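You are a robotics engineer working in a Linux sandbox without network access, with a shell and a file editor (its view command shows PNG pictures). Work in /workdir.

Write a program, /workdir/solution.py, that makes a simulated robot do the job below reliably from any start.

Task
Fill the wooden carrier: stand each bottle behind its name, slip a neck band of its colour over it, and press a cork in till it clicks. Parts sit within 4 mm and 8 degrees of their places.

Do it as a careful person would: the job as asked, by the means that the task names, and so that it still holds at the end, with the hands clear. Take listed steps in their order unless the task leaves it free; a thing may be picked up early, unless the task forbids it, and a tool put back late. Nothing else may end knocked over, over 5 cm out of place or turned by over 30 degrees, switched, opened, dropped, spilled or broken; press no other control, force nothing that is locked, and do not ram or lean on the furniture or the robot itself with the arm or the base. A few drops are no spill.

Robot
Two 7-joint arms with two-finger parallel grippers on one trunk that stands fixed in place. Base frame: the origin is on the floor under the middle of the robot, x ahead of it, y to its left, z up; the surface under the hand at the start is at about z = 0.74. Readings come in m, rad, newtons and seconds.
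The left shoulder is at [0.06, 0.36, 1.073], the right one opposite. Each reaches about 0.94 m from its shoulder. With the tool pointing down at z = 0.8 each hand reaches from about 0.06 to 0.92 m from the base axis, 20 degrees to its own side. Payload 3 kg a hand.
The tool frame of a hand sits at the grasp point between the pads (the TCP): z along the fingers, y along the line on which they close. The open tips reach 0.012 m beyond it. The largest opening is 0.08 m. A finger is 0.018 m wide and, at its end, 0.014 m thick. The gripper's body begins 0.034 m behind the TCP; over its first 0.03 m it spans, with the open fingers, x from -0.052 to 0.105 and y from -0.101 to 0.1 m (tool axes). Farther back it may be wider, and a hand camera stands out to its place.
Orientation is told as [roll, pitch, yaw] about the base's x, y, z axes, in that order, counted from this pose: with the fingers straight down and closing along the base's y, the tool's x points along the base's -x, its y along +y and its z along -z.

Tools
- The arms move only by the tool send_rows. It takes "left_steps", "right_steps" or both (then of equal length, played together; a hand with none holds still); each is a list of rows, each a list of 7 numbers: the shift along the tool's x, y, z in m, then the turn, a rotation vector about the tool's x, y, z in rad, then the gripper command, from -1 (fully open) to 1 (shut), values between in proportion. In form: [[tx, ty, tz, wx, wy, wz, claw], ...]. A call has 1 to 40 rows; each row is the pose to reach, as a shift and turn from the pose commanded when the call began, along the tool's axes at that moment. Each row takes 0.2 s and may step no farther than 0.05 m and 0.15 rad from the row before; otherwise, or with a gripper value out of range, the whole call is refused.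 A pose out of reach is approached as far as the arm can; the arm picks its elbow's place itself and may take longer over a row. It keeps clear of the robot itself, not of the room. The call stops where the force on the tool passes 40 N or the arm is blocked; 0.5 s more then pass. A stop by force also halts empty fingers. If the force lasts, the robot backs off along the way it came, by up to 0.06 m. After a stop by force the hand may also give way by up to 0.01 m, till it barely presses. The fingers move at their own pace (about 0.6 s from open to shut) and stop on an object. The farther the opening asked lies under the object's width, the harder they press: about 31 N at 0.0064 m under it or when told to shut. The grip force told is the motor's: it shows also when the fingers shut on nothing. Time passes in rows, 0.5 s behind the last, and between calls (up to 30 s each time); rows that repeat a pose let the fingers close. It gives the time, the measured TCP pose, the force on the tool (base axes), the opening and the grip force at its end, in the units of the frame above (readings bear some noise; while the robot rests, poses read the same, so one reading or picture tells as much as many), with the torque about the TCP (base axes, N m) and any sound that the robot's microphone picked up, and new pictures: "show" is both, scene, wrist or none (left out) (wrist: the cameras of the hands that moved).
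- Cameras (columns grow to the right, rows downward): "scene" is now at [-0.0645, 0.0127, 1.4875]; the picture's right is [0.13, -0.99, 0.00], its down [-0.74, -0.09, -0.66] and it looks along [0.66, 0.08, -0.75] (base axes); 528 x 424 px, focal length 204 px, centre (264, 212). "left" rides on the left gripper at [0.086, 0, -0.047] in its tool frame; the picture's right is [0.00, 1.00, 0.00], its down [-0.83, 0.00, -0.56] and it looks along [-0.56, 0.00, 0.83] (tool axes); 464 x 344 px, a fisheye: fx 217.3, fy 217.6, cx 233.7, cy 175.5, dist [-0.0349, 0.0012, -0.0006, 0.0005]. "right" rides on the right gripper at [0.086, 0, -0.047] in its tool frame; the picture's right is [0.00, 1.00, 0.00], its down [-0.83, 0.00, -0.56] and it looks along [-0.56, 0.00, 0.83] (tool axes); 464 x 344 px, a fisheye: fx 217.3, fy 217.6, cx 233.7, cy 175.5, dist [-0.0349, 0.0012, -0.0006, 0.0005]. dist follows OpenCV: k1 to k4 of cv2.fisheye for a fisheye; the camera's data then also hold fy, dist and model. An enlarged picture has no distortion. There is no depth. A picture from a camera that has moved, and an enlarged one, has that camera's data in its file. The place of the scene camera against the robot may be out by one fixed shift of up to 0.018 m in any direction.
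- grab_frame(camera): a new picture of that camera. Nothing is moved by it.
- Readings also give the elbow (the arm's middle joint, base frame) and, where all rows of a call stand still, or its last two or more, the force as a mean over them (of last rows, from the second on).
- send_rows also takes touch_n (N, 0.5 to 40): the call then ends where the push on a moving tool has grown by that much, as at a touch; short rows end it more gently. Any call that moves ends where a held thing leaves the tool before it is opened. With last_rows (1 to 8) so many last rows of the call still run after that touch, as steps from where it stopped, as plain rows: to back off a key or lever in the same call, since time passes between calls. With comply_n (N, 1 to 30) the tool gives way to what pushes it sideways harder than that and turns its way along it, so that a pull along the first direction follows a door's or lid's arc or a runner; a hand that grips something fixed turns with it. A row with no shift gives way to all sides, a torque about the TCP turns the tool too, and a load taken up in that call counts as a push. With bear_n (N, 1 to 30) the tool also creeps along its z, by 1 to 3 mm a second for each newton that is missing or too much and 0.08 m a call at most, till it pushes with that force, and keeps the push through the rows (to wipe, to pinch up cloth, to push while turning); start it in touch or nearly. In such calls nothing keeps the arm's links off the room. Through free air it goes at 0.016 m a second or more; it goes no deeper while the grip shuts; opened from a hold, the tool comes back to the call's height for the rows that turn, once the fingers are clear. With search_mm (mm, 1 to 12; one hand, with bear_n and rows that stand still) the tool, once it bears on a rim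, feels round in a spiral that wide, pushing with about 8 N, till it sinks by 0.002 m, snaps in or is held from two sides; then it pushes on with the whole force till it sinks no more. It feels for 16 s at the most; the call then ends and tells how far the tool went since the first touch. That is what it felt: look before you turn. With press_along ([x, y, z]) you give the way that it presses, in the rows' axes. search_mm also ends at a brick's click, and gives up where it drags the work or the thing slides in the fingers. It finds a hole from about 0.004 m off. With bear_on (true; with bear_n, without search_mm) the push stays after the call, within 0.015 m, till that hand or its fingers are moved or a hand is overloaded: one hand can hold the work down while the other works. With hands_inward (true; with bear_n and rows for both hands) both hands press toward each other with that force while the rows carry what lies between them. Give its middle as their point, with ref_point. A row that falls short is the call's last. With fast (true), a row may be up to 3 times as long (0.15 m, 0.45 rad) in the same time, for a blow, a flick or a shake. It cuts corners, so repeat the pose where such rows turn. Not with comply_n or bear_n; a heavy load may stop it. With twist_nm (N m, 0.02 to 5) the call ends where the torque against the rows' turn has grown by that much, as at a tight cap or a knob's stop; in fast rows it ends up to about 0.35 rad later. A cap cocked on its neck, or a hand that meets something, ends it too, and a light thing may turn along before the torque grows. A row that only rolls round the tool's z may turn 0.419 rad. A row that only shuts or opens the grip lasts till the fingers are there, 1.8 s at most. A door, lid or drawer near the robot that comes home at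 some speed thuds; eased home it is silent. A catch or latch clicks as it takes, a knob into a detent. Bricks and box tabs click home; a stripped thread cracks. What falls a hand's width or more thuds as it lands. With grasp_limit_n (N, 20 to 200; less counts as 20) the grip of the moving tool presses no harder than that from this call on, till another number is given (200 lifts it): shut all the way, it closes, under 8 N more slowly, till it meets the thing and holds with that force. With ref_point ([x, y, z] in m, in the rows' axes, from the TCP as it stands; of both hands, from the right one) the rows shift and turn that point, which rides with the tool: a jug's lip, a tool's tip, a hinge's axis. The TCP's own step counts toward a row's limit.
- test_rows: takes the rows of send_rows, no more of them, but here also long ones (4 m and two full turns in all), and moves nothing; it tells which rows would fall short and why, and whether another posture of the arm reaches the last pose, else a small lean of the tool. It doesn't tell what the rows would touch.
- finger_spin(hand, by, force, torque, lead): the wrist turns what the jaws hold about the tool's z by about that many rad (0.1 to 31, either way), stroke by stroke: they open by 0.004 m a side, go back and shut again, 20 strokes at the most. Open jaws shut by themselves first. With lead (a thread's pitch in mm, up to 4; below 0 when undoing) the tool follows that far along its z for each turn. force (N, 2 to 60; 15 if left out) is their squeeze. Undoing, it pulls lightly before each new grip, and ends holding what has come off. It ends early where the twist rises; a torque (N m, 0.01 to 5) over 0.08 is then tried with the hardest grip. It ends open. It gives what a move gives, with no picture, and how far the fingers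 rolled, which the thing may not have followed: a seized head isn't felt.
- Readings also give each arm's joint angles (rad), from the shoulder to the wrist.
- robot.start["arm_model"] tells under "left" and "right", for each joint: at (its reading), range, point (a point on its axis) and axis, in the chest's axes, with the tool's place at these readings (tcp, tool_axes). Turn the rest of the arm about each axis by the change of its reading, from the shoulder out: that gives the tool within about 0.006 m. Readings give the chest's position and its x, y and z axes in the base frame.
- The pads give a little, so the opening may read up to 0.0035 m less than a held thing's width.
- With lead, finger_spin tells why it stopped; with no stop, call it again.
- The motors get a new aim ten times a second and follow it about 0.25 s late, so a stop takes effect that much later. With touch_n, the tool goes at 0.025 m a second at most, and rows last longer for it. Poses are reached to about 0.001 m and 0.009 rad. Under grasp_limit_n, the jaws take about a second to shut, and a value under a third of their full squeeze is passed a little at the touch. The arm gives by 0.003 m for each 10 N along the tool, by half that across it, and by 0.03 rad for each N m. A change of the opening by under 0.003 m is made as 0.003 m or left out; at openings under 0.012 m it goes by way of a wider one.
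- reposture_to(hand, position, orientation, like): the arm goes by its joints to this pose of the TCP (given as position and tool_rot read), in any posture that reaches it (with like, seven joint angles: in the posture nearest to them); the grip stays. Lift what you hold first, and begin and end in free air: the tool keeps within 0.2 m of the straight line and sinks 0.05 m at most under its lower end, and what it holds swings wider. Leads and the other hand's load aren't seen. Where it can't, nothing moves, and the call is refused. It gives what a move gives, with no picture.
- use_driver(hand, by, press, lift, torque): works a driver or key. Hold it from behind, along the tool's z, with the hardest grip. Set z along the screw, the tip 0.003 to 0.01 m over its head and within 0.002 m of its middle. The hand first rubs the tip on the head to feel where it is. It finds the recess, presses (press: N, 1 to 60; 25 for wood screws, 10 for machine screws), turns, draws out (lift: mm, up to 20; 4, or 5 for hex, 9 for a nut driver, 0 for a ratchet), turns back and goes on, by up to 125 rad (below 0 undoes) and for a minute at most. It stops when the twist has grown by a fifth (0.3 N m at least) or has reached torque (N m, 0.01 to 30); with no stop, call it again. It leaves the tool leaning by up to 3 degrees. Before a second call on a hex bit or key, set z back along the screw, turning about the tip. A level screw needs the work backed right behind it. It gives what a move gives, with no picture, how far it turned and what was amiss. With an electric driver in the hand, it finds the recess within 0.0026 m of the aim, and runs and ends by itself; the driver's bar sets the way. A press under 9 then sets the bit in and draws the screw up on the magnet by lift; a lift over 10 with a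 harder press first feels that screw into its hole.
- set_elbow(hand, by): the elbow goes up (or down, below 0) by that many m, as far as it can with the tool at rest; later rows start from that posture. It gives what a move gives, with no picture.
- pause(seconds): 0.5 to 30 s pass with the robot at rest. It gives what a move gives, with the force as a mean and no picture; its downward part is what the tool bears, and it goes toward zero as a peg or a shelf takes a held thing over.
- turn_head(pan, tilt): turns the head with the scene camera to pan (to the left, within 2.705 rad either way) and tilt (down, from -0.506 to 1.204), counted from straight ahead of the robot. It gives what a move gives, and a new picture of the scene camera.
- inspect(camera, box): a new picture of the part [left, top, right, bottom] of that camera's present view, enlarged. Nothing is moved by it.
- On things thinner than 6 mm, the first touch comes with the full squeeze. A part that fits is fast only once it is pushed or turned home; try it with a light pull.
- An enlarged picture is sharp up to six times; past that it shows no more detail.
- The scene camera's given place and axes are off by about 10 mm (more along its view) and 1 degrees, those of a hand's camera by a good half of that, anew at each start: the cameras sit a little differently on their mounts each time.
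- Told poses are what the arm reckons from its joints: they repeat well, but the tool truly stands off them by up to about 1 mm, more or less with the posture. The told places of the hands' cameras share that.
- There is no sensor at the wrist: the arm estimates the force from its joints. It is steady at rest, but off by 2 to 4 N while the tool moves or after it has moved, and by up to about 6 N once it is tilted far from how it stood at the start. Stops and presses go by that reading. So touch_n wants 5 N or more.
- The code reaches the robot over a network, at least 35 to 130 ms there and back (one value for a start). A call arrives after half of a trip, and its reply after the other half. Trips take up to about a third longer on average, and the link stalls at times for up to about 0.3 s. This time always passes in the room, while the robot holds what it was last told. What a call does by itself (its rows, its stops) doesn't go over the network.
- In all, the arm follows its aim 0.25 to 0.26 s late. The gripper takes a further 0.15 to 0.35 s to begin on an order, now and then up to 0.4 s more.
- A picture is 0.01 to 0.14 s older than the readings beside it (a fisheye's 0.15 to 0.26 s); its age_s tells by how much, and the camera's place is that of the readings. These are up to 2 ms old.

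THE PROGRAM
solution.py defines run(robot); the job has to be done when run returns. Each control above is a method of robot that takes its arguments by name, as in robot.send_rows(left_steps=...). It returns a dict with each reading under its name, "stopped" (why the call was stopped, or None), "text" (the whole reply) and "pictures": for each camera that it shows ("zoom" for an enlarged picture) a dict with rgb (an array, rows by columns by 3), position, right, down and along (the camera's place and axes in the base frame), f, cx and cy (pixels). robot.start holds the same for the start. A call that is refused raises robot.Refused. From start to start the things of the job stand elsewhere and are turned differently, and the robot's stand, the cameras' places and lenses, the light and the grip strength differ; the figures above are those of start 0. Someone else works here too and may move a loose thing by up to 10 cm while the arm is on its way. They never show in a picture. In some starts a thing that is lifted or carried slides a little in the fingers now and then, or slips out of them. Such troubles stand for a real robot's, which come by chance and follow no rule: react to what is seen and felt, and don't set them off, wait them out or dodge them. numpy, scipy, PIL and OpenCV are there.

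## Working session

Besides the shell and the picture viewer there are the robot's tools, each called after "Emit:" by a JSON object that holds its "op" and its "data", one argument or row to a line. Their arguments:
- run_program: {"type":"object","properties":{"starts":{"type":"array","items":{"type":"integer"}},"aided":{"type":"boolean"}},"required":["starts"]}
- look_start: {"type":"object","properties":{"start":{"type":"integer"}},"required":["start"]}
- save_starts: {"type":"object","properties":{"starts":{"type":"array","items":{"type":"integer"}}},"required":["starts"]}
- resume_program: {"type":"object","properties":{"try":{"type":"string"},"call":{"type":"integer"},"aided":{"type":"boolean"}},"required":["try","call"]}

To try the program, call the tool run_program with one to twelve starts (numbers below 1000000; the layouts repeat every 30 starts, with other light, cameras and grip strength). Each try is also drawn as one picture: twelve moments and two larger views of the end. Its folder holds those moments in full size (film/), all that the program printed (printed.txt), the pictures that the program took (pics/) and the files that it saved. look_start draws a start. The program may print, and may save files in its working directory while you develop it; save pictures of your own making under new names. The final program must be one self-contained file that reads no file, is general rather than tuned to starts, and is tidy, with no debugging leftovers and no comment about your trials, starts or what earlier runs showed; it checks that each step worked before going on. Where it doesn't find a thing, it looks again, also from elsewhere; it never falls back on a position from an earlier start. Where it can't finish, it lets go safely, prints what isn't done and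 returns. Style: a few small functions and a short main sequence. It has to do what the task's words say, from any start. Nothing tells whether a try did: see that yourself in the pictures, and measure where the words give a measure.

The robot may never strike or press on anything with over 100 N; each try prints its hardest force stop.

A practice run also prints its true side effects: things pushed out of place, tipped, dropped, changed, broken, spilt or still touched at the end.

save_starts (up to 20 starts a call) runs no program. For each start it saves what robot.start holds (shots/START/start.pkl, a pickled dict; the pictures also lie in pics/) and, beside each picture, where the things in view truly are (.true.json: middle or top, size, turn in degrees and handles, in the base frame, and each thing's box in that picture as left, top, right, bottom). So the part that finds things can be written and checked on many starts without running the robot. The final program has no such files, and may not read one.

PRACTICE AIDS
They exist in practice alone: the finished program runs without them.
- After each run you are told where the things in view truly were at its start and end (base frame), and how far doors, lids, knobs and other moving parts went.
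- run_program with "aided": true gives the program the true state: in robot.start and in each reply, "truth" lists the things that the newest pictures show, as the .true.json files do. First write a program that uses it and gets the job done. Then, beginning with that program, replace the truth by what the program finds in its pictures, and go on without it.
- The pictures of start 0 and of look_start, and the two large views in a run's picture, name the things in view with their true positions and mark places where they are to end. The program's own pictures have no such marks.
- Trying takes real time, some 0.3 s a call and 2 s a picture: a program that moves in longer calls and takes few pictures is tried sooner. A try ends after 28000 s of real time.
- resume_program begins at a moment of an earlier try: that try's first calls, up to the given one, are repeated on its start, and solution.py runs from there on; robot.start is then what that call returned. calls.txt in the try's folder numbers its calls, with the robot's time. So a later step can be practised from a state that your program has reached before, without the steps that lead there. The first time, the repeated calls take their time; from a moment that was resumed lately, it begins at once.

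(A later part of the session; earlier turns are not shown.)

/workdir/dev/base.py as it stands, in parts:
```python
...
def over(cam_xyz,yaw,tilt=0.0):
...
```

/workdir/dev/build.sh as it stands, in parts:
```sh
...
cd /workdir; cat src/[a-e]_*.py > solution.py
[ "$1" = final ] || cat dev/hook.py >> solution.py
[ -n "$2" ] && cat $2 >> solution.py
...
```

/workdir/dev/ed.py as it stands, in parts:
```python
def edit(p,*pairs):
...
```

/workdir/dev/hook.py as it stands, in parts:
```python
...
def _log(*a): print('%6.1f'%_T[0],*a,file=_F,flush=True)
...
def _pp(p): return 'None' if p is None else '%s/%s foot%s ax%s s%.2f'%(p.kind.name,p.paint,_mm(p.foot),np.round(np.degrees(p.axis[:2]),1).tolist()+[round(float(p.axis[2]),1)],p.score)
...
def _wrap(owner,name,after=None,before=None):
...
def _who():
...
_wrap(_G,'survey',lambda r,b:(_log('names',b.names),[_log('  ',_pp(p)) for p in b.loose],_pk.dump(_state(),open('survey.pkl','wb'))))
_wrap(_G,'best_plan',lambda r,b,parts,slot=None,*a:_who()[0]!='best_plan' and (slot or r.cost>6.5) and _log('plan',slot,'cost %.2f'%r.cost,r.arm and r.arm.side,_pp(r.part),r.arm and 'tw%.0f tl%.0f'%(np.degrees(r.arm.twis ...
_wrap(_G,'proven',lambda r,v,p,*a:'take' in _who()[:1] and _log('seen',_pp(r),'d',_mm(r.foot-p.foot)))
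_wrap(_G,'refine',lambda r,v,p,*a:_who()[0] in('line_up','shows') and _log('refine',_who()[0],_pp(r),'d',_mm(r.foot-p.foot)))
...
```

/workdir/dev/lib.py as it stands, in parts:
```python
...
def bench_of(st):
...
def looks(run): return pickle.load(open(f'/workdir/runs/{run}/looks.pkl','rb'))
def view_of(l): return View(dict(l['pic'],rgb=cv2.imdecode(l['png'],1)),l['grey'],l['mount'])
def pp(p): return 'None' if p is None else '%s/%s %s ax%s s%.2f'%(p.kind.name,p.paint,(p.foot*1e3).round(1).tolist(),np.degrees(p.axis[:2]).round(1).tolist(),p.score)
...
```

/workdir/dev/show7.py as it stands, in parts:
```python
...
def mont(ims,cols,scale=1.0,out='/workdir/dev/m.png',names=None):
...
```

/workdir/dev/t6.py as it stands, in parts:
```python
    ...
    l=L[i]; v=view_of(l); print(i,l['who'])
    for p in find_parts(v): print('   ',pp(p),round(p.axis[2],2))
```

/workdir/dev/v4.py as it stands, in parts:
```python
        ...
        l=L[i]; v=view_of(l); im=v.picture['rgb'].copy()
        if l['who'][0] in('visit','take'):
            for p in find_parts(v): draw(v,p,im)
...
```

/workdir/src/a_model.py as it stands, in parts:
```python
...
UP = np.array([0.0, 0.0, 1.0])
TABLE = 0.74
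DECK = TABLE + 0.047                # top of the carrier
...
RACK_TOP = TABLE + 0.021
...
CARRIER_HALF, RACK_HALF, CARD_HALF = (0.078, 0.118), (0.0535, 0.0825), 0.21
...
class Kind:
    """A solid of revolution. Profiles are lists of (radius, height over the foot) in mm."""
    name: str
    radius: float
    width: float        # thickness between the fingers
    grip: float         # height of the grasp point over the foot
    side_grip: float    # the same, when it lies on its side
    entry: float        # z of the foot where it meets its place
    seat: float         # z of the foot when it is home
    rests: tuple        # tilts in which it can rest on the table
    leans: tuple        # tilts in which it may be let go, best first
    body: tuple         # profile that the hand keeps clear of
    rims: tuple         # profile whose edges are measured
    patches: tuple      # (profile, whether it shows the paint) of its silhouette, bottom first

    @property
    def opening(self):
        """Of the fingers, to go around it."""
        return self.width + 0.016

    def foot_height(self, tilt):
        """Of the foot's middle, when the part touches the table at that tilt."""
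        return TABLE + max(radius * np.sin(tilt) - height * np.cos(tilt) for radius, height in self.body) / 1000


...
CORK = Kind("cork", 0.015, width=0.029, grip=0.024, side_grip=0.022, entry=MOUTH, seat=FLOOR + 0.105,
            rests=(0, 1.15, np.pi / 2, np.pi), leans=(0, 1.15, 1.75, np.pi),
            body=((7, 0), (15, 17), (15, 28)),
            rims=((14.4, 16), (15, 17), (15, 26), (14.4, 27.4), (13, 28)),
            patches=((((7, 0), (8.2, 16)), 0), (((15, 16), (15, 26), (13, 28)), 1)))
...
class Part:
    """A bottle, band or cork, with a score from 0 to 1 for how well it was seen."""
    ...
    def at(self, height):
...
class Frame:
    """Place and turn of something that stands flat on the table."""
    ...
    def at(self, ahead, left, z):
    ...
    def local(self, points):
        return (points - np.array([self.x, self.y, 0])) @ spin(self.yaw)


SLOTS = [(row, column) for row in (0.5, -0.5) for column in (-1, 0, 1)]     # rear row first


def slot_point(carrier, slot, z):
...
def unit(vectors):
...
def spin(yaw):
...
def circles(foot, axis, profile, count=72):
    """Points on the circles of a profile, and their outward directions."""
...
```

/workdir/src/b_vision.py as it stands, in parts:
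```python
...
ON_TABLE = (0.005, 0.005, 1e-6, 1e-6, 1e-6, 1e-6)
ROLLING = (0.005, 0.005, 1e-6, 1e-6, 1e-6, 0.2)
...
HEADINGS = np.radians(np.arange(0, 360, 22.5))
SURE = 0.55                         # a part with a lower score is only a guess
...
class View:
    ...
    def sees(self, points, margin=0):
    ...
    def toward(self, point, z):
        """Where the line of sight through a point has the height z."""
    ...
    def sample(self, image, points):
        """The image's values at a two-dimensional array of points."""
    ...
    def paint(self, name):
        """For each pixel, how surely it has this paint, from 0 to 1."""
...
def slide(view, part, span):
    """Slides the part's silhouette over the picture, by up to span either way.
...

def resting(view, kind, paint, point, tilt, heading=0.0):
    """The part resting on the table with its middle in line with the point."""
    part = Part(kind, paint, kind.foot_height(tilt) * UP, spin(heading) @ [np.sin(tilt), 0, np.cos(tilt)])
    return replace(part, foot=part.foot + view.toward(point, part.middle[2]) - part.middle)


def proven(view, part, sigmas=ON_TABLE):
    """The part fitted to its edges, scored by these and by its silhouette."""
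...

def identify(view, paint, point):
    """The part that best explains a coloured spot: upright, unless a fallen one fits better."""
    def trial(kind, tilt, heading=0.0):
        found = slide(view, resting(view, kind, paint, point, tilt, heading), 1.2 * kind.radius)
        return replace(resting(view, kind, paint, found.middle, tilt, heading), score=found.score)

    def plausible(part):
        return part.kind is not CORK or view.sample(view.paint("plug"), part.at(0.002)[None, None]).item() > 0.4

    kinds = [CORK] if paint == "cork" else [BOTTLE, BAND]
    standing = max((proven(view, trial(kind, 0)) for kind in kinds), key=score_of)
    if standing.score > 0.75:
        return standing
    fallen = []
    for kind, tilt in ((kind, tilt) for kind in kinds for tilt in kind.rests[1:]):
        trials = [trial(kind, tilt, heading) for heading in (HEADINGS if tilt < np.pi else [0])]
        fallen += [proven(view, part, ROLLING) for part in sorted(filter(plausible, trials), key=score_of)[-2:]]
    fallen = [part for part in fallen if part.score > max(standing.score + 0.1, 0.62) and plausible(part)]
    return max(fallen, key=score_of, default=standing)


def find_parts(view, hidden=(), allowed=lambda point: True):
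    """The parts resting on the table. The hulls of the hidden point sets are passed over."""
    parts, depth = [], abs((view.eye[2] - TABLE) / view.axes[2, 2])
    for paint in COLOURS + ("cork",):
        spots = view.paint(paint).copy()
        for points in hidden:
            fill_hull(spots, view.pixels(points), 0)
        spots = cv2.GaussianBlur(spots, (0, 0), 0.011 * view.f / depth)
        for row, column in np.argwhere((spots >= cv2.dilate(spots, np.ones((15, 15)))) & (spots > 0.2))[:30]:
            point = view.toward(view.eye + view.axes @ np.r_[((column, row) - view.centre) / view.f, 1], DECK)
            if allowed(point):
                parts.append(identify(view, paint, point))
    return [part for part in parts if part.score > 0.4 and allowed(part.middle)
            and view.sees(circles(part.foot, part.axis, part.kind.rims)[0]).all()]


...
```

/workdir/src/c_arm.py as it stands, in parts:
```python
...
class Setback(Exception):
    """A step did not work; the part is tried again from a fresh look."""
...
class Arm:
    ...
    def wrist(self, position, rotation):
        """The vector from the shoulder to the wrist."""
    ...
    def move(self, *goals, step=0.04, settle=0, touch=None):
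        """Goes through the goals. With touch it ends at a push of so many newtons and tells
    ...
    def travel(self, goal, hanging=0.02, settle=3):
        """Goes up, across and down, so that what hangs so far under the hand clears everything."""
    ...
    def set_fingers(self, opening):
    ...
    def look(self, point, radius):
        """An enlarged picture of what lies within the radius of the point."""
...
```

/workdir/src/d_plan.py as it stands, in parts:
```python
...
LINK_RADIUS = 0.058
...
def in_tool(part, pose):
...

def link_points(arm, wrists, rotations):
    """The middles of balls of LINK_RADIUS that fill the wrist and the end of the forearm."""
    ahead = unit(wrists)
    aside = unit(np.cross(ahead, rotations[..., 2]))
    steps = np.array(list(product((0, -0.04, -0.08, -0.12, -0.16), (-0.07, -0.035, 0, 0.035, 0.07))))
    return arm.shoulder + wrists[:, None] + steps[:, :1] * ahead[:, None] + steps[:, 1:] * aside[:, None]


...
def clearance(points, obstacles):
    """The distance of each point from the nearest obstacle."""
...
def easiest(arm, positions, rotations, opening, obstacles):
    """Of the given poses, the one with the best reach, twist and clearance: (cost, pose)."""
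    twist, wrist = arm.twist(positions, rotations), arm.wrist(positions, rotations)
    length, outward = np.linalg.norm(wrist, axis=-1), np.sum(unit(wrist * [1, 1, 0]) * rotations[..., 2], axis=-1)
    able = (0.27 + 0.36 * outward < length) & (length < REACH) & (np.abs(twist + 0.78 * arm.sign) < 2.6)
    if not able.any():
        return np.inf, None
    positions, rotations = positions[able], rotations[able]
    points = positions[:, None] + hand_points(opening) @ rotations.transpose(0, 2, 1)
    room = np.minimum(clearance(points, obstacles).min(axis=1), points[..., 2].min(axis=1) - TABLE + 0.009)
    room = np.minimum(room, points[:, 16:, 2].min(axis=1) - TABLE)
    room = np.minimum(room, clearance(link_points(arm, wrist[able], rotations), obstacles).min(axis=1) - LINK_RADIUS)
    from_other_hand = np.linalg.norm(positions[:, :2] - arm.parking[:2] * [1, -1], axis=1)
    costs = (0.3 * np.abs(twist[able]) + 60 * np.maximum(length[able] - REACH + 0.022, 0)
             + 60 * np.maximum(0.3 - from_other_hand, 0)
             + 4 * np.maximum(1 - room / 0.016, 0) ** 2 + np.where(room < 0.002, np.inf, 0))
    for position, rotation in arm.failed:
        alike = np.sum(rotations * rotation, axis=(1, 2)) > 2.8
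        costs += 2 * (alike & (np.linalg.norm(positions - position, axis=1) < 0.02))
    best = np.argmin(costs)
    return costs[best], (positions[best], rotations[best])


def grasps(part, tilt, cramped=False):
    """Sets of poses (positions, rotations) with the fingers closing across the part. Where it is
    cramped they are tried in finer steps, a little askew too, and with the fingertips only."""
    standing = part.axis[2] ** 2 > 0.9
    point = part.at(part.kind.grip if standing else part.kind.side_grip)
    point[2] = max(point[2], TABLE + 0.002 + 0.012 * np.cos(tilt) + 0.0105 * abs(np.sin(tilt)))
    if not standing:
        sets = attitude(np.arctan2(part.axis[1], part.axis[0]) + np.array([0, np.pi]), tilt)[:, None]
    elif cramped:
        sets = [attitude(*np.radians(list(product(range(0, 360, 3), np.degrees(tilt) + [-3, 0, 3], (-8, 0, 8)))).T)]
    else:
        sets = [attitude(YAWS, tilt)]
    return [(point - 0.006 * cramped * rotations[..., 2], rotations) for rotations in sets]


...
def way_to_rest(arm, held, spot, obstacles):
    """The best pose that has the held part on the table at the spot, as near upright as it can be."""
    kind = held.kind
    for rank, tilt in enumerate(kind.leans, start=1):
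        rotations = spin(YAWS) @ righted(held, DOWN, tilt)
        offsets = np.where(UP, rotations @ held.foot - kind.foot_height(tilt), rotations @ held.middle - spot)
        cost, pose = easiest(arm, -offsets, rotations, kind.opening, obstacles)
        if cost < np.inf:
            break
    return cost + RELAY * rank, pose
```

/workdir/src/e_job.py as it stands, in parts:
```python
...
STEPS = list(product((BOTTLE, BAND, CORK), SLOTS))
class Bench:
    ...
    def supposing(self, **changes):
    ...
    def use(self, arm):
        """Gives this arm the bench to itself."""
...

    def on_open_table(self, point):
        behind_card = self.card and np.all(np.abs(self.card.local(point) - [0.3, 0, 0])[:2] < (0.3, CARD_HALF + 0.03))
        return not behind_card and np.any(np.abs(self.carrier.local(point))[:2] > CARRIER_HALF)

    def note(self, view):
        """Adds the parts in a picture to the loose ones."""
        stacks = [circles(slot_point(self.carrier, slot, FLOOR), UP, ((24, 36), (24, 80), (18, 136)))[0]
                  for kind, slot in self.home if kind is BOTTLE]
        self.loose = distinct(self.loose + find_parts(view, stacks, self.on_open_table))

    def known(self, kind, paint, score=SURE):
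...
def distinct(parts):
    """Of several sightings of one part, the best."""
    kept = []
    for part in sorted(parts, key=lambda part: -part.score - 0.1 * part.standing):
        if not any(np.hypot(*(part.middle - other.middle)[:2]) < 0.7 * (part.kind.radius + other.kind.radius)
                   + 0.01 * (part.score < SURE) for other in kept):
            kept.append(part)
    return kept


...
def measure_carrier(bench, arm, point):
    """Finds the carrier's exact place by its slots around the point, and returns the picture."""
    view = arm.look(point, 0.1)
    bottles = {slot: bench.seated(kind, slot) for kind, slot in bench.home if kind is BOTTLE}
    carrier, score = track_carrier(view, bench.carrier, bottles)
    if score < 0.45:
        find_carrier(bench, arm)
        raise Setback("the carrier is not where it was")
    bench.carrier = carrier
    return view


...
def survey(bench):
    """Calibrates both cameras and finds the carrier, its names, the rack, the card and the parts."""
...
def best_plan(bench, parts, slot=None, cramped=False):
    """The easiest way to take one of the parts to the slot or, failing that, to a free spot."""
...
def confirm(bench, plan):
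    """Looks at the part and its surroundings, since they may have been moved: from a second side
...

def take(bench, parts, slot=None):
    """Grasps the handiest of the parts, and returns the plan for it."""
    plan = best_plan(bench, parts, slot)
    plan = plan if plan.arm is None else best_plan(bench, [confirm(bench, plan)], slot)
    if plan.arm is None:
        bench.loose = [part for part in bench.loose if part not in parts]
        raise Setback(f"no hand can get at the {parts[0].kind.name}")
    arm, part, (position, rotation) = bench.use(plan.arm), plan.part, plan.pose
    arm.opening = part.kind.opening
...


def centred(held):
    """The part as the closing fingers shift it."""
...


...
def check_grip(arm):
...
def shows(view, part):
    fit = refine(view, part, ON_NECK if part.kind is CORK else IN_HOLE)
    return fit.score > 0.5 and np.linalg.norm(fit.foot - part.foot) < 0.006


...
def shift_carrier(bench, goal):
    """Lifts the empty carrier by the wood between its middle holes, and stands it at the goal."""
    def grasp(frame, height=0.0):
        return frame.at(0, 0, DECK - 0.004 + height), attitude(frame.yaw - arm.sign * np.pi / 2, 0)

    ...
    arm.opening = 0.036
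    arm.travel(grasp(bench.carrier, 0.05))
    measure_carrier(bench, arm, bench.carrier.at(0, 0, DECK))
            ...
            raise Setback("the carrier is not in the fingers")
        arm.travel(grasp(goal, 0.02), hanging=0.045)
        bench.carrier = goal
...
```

View /workdir/dev/m.png

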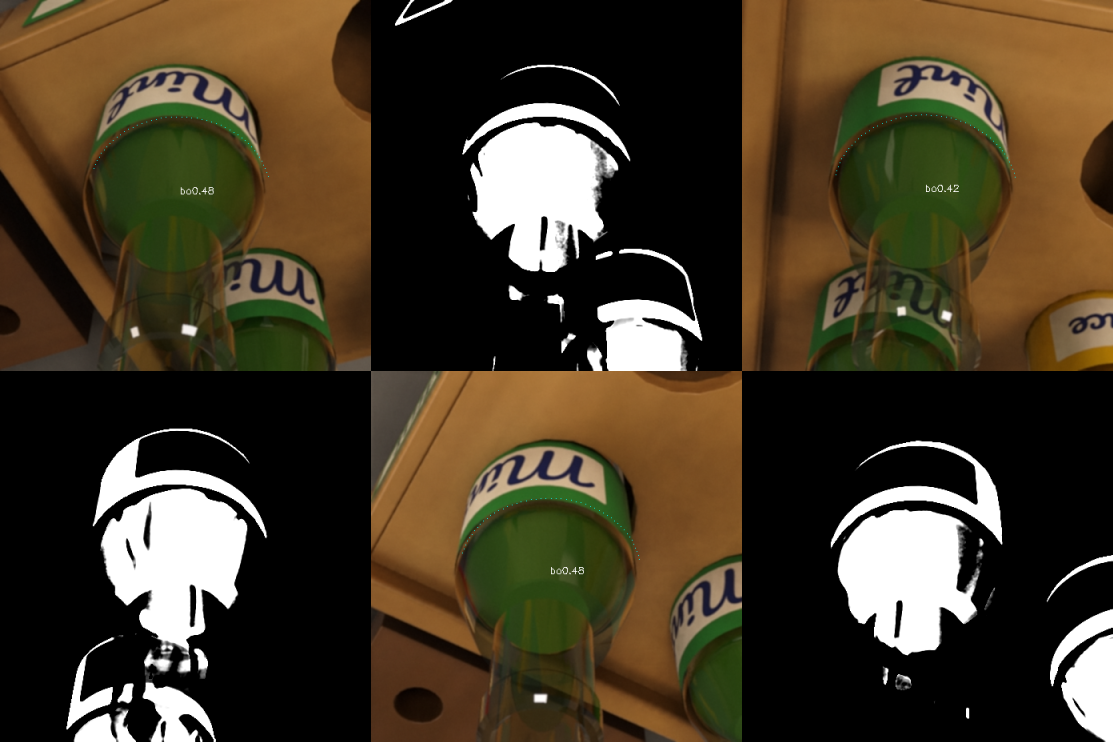

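```bash
cd /workdir/dev; cat > t10.py <<'E'
from lib import *
def hyp(v,point):
    out=[]
    for tilt in CORK.rests:
        best=None
        tr=[]
        for h in (HEADINGS if 0<tilt<np.pi else [0]):
            f=slide(v,resting(v,CORK,'cork',point,tilt,h),0.018); tr.append(replace(resting(v,CORK,'cork',f.middle,tilt,h),score=f.score))
        t=max(tr,key=score_of); p=proven(v,t,ROLLING if tilt else ON_TABLE)
        c=v.sample(v.rgb,p.at(0.002)[None,None])[0,0]; r,g,b=c/c.sum(); u,w=r-g,(r+g)/2-b
        out.append('t%.1f sil%.2f s%.2f plug%.1f(h%.0f s%.2f v%.1f)'%(tilt,t.score,p.score,v.sample(v.paint('plug'),p.at(0.002)[None,None]).item(),np.degrees(np.arctan2(w,u)),np.hypot(u,w),c.max()))
    return out
for a in sys.argv[1:]:
    run,idx=a.split(':'); L=looks(run)
    for i in map(int,idx.split(',')):
        l=L[i]; v=view_of(l); print(run,i,l['who'][:2],*hyp(v,np.array(l['point'])),sep=' | ')
E
python3 t10.py 029_start74:123,124,125,128,129,130,133,134 029_start71:129,130,131,137,138
```

```text
029_start74 | 123 | ['visit', 'confirm'] | t0.0 sil0.91 s0.63 plug0.0(h68 s0.13 v2.0) | t1.1 sil0.93 s0.68 plug0.0(h63 s0.17 v2.0) | t1.6 sil0.87 s0.66 plug0.0(h60 s0.08 v1.4) | t3.1 sil0.91 s0.77 plug0.0(h63 s0.17 v2.0)
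029_start74 | 124 | ['visit', 'confirm'] | t0.0 sil0.86 s0.64 plug0.0(h68 s0.14 v2.0) | t1.1 sil0.89 s0.74 plug0.0(h68 s0.11 v2.0) | t1.6 sil0.84 s0.62 plug0.0(h58 s0.06 v1.4) | t3.1 sil0.92 s0.75 plug0.0(h63 s0.17 v2.0)
029_start74 | 125 | ['take', 'bring'] | t0.0 sil0.66 s0.42 plug0.4(h62 s0.20 v1.0) | t1.1 sil0.70 s0.65 plug0.0(h67 s0.16 v1.8) | t1.6 sil0.71 s0.56 plug0.0(h55 s0.03 v0.8) | t3.1 sil0.62 s0.86 plug1.0(h60 s0.21 v1.6)
029_start74 | 128 | ['visit', 'confirm'] | t0.0 sil0.79 s0.60 plug0.0(h66 s0.16 v1.6) | t1.1 sil0.83 s0.59 plug0.1(h61 s0.17 v1.6) | t1.6 sil0.82 s0.50 plug0.0(h60 s0.05 v0.4) | t3.1 sil0.87 s0.63 plug0.3(h61 s0.18 v1.6)
029_start74 | 129 | ['visit', 'confirm'] | t0.0 sil0.62 s0.49 plug0.3(h63 s0.21 v1.1) | t1.1 sil0.67 s0.60 plug0.0(h63 s0.07 v1.8) | t1.6 sil0.71 s0.58 plug0.0(h36 s0.02 v1.0) | t3.1 sil0.70 s0.41 plug0.3(h61 s0.18 v1.8)
029_start74 | 130 | ['take', 'bring'] | t0.0 sil0.43 s0.31 plug0.0(h63 s0.17 v1.3) | t1.1 sil0.47 s0.27 plug0.0(h42 s0.01 v0.9) | t1.6 sil0.48 s0.33 plug1.0(h59 s0.23 v1.1) | t3.1 sil0.77 s0.66 plug1.0(h59 s0.24 v1.1)
029_start74 | 133 | ['visit', 'confirm'] | t0.0 sil0.77 s0.52 plug0.0(h66 s0.15 v1.6) | t1.1 sil0.82 s0.62 plug0.0(h66 s0.12 v1.6) | t1.6 sil0.81 s0.63 plug0.0(h61 s0.15 v0.6) | t3.1 sil0.88 s0.54 plug0.3(h61 s0.18 v1.7)
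029_start74 | 134 | ['visit', 'confirm'] | t0.0 sil0.58 s0.41 plug0.6(h57 s0.27 v0.6) | t1.1 sil0.64 s0.59 plug0.0(h63 s0.06 v1.6) | t1.6 sil0.68 s0.43 plug0.0(h52 s0.04 v0.5) | t3.1 sil0.64 s0.43 plug0.3(h61 s0.18 v1.6)
029_start71 | 129 | ['visit', 'confirm'] | t0.0 sil0.79 s0.55 plug0.0(h65 s0.17 v1.9) | t1.1 sil0.82 s0.69 plug1.0(h59 s0.21 v2.0) | t1.6 sil0.75 s0.57 plug0.0(h63 s0.10 v0.6) | t3.1 sil0.89 s0.82 plug0.9(h59 s0.21 v2.0)
029_start71 | 130 | ['visit', 'confirm'] | t0.0 sil0.72 s0.60 plug0.0(h64 s0.20 v1.7) | t1.1 sil0.75 s0.51 plug0.9(h60 s0.21 v1.8) | t1.6 sil0.72 s0.56 plug0.0(h60 s0.12 v0.6) | t3.1 sil0.88 s0.78 plug1.0(h59 s0.22 v1.9)
029_start71 | 131 | ['take', 'bring'] | t0.0 sil0.24 s0.23 plug0.3(h63 s0.22 v0.9) | t1.1 sil0.39 s0.21 plug0.0(hnan snan v0.0) | t1.6 sil0.38 s0.31 plug0.0(h56 s0.01 v0.8) | t3.1 sil0.75 s0.63 plug1.0(h55 s0.26 v1.1)
029_start71 | 137 | ['visit', 'confirm'] | t0.0 sil0.94 s0.91 plug0.0(h64 s0.14 v2.0) | t1.1 sil0.90 s0.87 plug0.0(h66 s0.17 v2.0) | t1.6 sil0.84 s0.72 plug0.0(h59 s0.08 v0.6) | t3.1 sil0.85 s0.69 plug0.0(h65 s0.17 v2.0)
029_start71 | 138 | ['take', 'bring'] | t0.0 sil0.93 s0.97 plug0.1(h63 s0.20 v1.3) | t1.1 sil0.89 s0.74 plug0.0(h65 s0.17 v1.9) | t1.6 sil0.92 s0.68 plug0.8(h54 s0.25 v0.8) | t3.1 sil0.70 s0.48 plug0.0(h65 s0.18 v1.9)/workdir/dev/t10.py:10: RuntimeWarning: invalid value encountered in divide
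  c=v.sample(v.rgb,p.at(0.002)[None,None])[0,0]; r,g,b=c/c.sum(); u,w=r-g,(r+g)/2-b
```

```bash
cd /workdir/dev; python3 - <<'E'
from lib import *
for run in ('029_start60','029_start69'):
    L=looks(run); c=Frame(*L[-1]['state']['carrier']).at(0,0,TABLE)
    ids=[i for i,l in enumerate(L) if i>120 and l['who'][1]=='search' and np.linalg.norm(l['point']-c)<0.25]
    print(run,ids,[np.round(L[i]['point'][:2],2).tolist() for i in ids[:6]])
    if run.endswith('60'): ims=[];names=[]
    for i in ids[:4]: ims.append(view_of(L[i]).picture['rgb']); names.append('%s %d'%(run,i))
mont(ims,4,0.9,names=names)
E
```

```text
029_start60 [124, 127, 130, 134, 139, 144, 145, 149, 151, 154, 155, 163] [[0.53, 0.11], [0.86, 0.14], [0.49, 0.14], [0.86, -0.12], [0.9, 0.17], [0.81, 0.11]]
029_start69 [130, 131, 135, 138, 139, 142, 143, 151, 152, 157, 161, 162, 163, 165, 168, 175, 176, 180, 181, 185, 187, 190, 191, 199, 200] [[0.73, 0.11], [0.73, -0.09], [0.45, 0.11], [0.73, 0.11], [0.42, 0.14], [0.77, 0.14]]
```

View /workdir/dev/m.png

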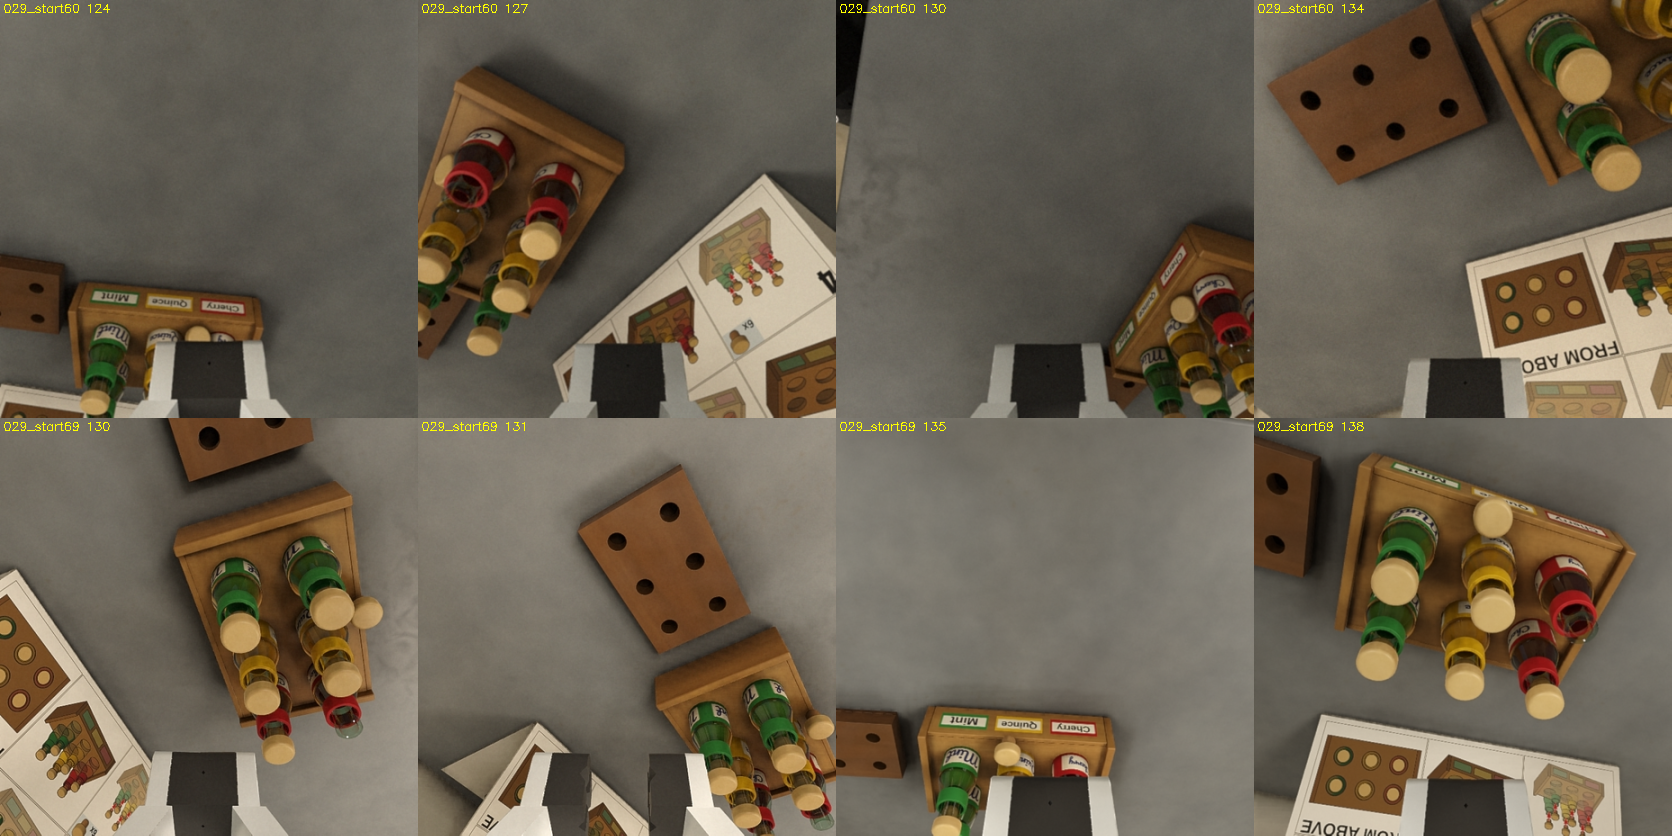

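```bash
cd /workdir/dev; python3 - <<'E'
from ed import edit
edit('src/a_model.py',
('''        """Of the foot's middle, when the part touches the table at that tilt."""
        return TABLE + max(''','''        """Of the foot's middle over the part's lowest point, at that tilt."""
        return max('''),
('''    @property
    def middle(self):''','''    @property
    def level(self):
        """The z of what it rests on."""
        return self.foot[2] - self.kind.foot_height(np.arccos(np.clip(self.axis[2], -1, 1)))

    @property
    def middle(self):'''),
('''        return (points - np.array([self.x, self.y, 0])) @ spin(self.yaw)
''','''        return (points - np.array([self.x, self.y, 0])) @ spin(self.yaw)

    def covers(self, point, half, ahead=0.0):
        """Whether the point lies over a rectangle of these half sides, centred so far ahead."""
        return np.all(np.abs(self.local(point)[:2] - [ahead, 0]) < half)
'''))
edit('src/b_vision.py',
('''def resting(view, kind, paint, point, tilt, heading=0.0):
    """The part resting on the table with its middle in line with the point."""
    part = Part(kind, paint, kind.foot_height(tilt) * UP, spin(heading) @ [np.sin(tilt), 0, np.cos(tilt)])
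    return replace(part, foot=part.foot + view.toward(point, part.middle[2]) - part.middle)
''','''def in_line(view, part, point):
    """The part, shifted level until the camera has its middle in line with the point."""
    return replace(part, foot=part.foot + view.toward(point, part.middle[2]) - part.middle)
'''),
('''def identify(view, paint, point):
    """The part that best explains a coloured spot: upright, unless a fallen one fits better."""
    def trial(kind, tilt, heading=0.0):
        found = slide(view, resting(view, kind, paint, point, tilt, heading), 1.2 * kind.radius)
        return replace(resting(view, kind, paint, found.middle, tilt, heading), score=found.score)
''','''def identify(view, paint, point, level):
    """The part resting at that level that best explains a coloured spot: upright, unless a fallen
    one fits better."""
    def trial(kind, tilt, heading=0.0):
        part = Part(kind, paint, (level + kind.foot_height(tilt)) * UP, spin(heading) @ [np.sin(tilt), 0, np.cos(tilt)])
        found = slide(view, in_line(view, part, point), 1.2 * kind.radius)
        return replace(in_line(view, part, found.middle), score=found.score)
'''),
('''def find_parts(view, hidden=(), allowed=lambda point: True):
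    """The parts resting on the table. The hulls of the hidden point sets are passed over."""
    parts,''','''def explain(view, paint, point, levels_at):
    """The likeliest part in line with the point, as a list of one or none. Only a cork is light
    enough to come to rest on the carrier or the rack, and it has to show clearly there."""
    found = []
    for level in (TABLE, RACK_TOP, DECK) if paint == "cork" else (TABLE,):
        if level in levels_at(view.toward(point, max(level + 0.02, DECK))):
            part = identify(view, paint, point, level)
            if level in levels_at(part.middle):
                found.append(replace(part, score=part.score - 0.1 * (level > TABLE)))
    return sorted(found, key=score_of)[-1:]


def find_parts(view, hidden, levels_at):
    """The loose parts in the picture. The hulls of the hidden point sets are passed over."""
    parts,'''),
('''            point = view.toward(view.eye + view.axes @ np.r_[((column, row) - view.centre) / view.f, 1], DECK)
            if allowed(point):
                parts.append(identify(view, paint, point))
    return [part for part in parts if part.score > 0.4 and allowed(part.middle)
            and view.sees(circles(part.foot, part.axis, part.kind.rims)[0]).all()]
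''','''            point = view.eye + view.axes @ np.r_[((column, row) - view.centre) / view.f, 1]
            parts += explain(view, paint, point, levels_at)
    return [part for part in parts
            if part.score > 0.4 and view.sees(circles(part.foot, part.axis, part.kind.rims)[0]).all()]
'''))
edit('src/b_vision.py',('''Only a cork is light
    enough to come to rest on the carrier or the rack, and it has to show clearly there."""''','''A cork may also have
    come to rest on the carrier or the rack, but has to show more clearly there."""'''))
edit('src/d_plan.py',
('''    """The middles of balls of LINK_RADIUS that fill the wrist and the end of the forearm."""
''','''    """The middles of balls of LINK_RADIUS that fill the hand's shaft, the wrist and the end of the forearm."""
    along = rotations[..., 2]
'''),
('def link_points(arm, wrists, rotations):','def link_points(arm, positions, wrists, rotations):'),
('''    aside = unit(np.cross(ahead, rotations[..., 2]))
''','''    aside = unit(np.cross(ahead, along))
'''),
('''    return arm.shoulder + wrists[:, None] + steps[:, :1] * ahead[:, None] + steps[:, 1:] * aside[:, None]
''','''    forearm = arm.shoulder + wrists[:, None] + steps[:, :1] * ahead[:, None] + steps[:, 1:] * aside[:, None]
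    shaft = positions[:, None] - np.c_[[0.16, 0.2, 0.24]] * along[:, None]
    return np.concatenate([shaft, forearm], axis=1)
'''),
('''    room = np.minimum(room, clearance(link_points(arm, wrist[able], rotations), obstacles).min(axis=1) - LINK_RADIUS)
''','''    balls = link_points(arm, positions, wrist[able], rotations)
    room = np.minimum(room, clearance(balls, obstacles).min(axis=1) - LINK_RADIUS)
'''),
('point[2] = max(point[2], TABLE + 0.002 + 0.012','point[2] = max(point[2], part.level + 0.0025 + 0.012'),
('''        offsets = np.where(UP, rotations @ held.foot - kind.foot_height(tilt), rotations @ held.middle - spot)
        cost, pose = easiest(arm, -offsets, rotations,''','''        positions = spot + np.where(UP, kind.foot_height(tilt) - rotations @ held.foot, -rotations @ held.middle)
        cost, pose = easiest(arm, positions, rotations,'''))
edit('src/e_job.py',
('''    def on_open_table(self, point):
        behind_card = self.card and np.all(np.abs(self.card.local(point) - [0.3, 0, 0])[:2] < (0.3, CARD_HALF + 0.03))
        return not behind_card and np.any(np.abs(self.carrier.local(point))[:2] > CARRIER_HALF)
''','''    def levels_at(self, point):
        """The heights at which a loose part may rest under the point."""
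        if self.card and self.card.covers(point, (0.3, CARD_HALF + 0.03), ahead=0.3):
            return []
        if self.carrier.covers(point, CARRIER_HALF):
            return [DECK]
        return [TABLE, RACK_TOP] if self.rack and self.rack.covers(point, RACK_HALF) else [TABLE]
'''),
('find_parts(view, stacks, self.on_open_table)','find_parts(view, stacks, self.levels_at)'),
('< 0.7 * (part.kind.radius','< 0.75 * (part.kind.radius'),
('''    if score < 0.45:
        find_carrier''','''    if score < 0.4:
        find_carrier'''),
('return fit.score > 0.5 and np.linalg','return fit.score > 0.3 and np.linalg'),
)
s=open('/workdir/src/e_job.py').read()
i,j=s.index('def take('),s.index('def centred(')
s=s[:i]+'''def plan_for(bench, parts, slot):
    """The best plan. Parts that no hand can get at are forgotten, so that they are looked for anew."""
    plan = best_plan(bench, parts, slot)
    if plan.arm is None:
        bench.loose = [part for part in bench.loose if part not in parts]
        raise Setback(f"no hand can get at the {parts[0].kind.name}")
    return plan


def approach(bench, plan):
    """Brings the open fingers over the part and returns it as it shows from so near: it may rest
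    otherwise than it seemed from afar."""
    arm, part = bench.use(plan.arm), plan.part
    arm.opening = part.kind.opening
    arm.travel((plan.pose[0] + 0.04 * UP, plan.pose[1]))
    view = arm.look(part.middle, 2.5 * part.kind.radius)
    seen = proven(view, part)
    if seen.score < 0.65:
        other = identify(view, part.paint, part.middle, part.level)
        if other.kind is part.kind and other.score > max(seen.score + 0.15, SURE):
            seen = other
    if seen.score < (0.45 if seen.standing else 0.25):      # a fallen part shows its shaded faces
        raise Setback(f"the {part.kind.name} is not where it was")
    return seen


def grasp(plan, seen):
    """Goes down around the part as it was last seen, and shuts the fingers on it."""
    arm, (position, rotation) = plan.arm, plan.pose
    position = position + seen.foot - plan.part.foot
    arm.failed.append(plan.pose)
    if arm.move((position + 0.03 * UP, rotation), (position, rotation), step=0.005, touch=7):
        raise Setback(f"the hand touched something on its way to the {seen.kind.name}")
    held = centred(in_tool(seen, arm.pose))
    arm.set_fingers(0)
    arm.held = held
    check_grip(arm)
    arm.failed.pop()


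def take(bench, parts, slot=None):
    """Grasps the handiest of the parts, and returns the plan for it."""
    part = confirm(bench, plan_for(bench, parts, slot))
    for _ in range(3):
        plan = plan_for(bench, [part], slot)
        seen = approach(bench, plan)
        if seen.axis @ part.axis > 0.99 and np.linalg.norm(seen.foot - part.foot) < 0.01:
            grasp(plan, seen)
            bench.loose.remove(part)
            return plan
        bench.loose[bench.loose.index(part)] = seen
        part = seen
    raise Setback(f"it does not show how the {part.kind.name} rests")


'''+s[j:]
s=s.replace('''    def grasp(frame, height=0.0):''','''    def hold(frame, height=0.0):''').replace('grasp(bench.carrier','hold(bench.carrier').replace('grasp(goal','hold(goal')
open('/workdir/src/e_job.py','w').write(s)
edit('dev/hook.py',("_wrap(_G,'proven',lambda r,v,p,*a:'take' in _who()[:1] and","_wrap(_G,'identify',lambda r,*a:'approach' in _who()[:1] and _log('REIDENT',_pp(r)))\n_wrap(_G,'proven',lambda r,v,p,*a:'approach' in _who()[:1] and"),
 ("lambda r,b,parts,slot=None,*a:_who()[0]!='best_plan' and (slot or r.cost>6.5)","lambda r,b,parts,slot=None,*a:_who()[0]!='best_plan' and (slot or r.cost>6.5 or _who()[0]=='plan_for')"))
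E
sed -i "s/find_parts(v)/find_parts(v,(),lambda p:[TABLE])/; s/in('visit','take')/in('visit','take','approach')/" v4.py t6.py
cat > t11.py <<'E'
from lib import *
from multiprocessing import Pool
def job(run):
    out=[]; L=looks(run); n=0
    for i,l in enumerate(L):
        if l['who'][0]=='visit' and l['who'][1] in('confirm','survey','search','<listcomp>','recover') and i<170:
            b=bench_of(l['state'])
            if b.carrier is None or 'calibrate_camera' in l['who']: continue
            e=bench_of(L[-1]['state']); b.card,b.rack=e.card,e.rack
            b.loose=[]; b.note(view_of(l)); n+=1
            for p in b.loose:
                if p.level>TABLE+0.005: out.append('%s %d %s %s'%(run,i,l['who'][1],pp(p)))
    return out+['%s: %d looks'%(run,n)]
with Pool(2) as P:
    for o in P.map(job,sys.argv[1:]): print(*o,sep='\n')
E
time python3 t11.py 029_start60 029_start69 026_start45 $(cd ../runs; ls -d 022*) | cut -c1-120
```

```text
029_start60 97 recover cork/cork [667.7, 130.4, 787.0] ax[-0.0, 0.0] s0.68
029_start60 130 search cork/cork [667.2, 132.8, 787.0] ax[-0.0, 0.0] s0.51
029_start60 144 search cork/cork [690.3, 122.2, 793.7] ax[-50.0, 15.3] s0.81
029_start60 146 search cork/cork [665.9, 125.2, 787.0] ax[-0.0, -0.0] s0.51
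029_start60 151 search cork/cork [667.6, 132.6, 787.0] ax[-0.0, 0.0] s0.53
029_start60 163 search cork/cork [690.2, 122.6, 793.7] ax[-49.8, 16.0] s0.71
029_start60: 79 looks
029_start69 101 recover cork/cork [574.7, 75.3, 787.0] ax[0.0, -0.0] s0.80
029_start69 138 search cork/cork [573.5, 74.5, 787.0] ax[-0.0, 0.0] s0.64
029_start69 139 search cork/cork [574.9, 75.5, 787.0] ax[0.0, -0.0] s0.70
029_start69 165 search cork/cork [574.8, 75.7, 787.0] ax[-0.0, -0.0] s0.74
029_start69: 75 looks
026_start45 101 recover cork/cork [629.5, -3.2, 802.0] ax[57.1, -4.9] s0.76
026_start45 116 search cork/cork [633.5, 4.6, 802.0] ax[46.8, -33.1] s0.73
026_start45 121 search cork/cork [646.4, -8.0, 787.0] ax[0.0, 0.0] s0.75
026_start45 146 search cork/cork [646.2, -8.1, 787.0] ax[-0.0, -0.0] s0.77
026_start45 165 search cork/cork [633.4, 4.9, 802.0] ax[46.7, -33.2] s0.70
026_start45: 83 looks
022_start30: 27 looks
022_start34: 29 looks
022_start37: 30 looks
022_start39: 31 looks
022_start40: 28 looks
022_start46: 28 looks
022_start61: 26 looks
022_start62: 27 looks
022_start63: 28 looks
022_start75: 149 looks
022_start77: 28 looks
022_start79: 28 looks
real	2m20.675s
user	3m38.893s
sys	0m2.444s
```

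```bash
cd /workdir/dev; cat > p4.py <<'E'
from lib import *
import lib
from multiprocessing import Pool
runs={}
for d in sorted(glob.glob('/workdir/runs/02*/survey.pkl')):
    if '023_' not in d and '022_start75' not in d: runs[int(d.split('start')[1].split('/')[0])%30]=d
new=lib.link_points
def job(k):
    b=bench_of(pickle.load(open(runs[k],'rb'))); out=[]
    filled=b.supposing(home=STEPS,loose=[p for p in b.loose if p.kind is CORK])
    filled=b.supposing(home=STEPS)
    for c in b.known(CORK,'cork'):
        r=[]
        for f in (lambda *a:new(*a)[:,3:],new):
            lib.link_points=f
            later=best_plan(filled,[c]).cost
            r+=[later,best_plan(b,[c]).cost if later>6.5 else later]
        if abs(r[0]-r[2])>0.2 or abs(r[1]-r[3])>0.2 or r[3]>9.5: out.append('%d %s old %.1f/%.1f new %.1f/%.1f'%(k,np.round(c.foot[:2],3),*r))
    return out
with Pool(2) as P:
    for o in P.map(job,sorted(runs)): 
        for l in o: print(l)
print(len(runs))
E
time python3 p4.py 2>&1 | grep -v Warn | grep -v "if abs"
```

```text
4 [0.83  0.066] old 8.3/7.8 new 8.5/7.8
7 [0.87  0.024] old inf/inf new inf/inf
8 [0.877 0.098] old inf/9.8 new inf/9.8
8 [ 0.877 -0.042] old 12.8/10.0 new 12.8/10.0
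11 [ 0.735 -0.178] old 10.5/10.5 new 10.5/10.5
11 [0.851 0.095] old inf/10.2 new inf/10.2
13 [ 0.9   -0.069] old inf/12.0 new inf/12.0
20
real	0m44.197s
user	1m21.494s
sys	0m0.445s
```

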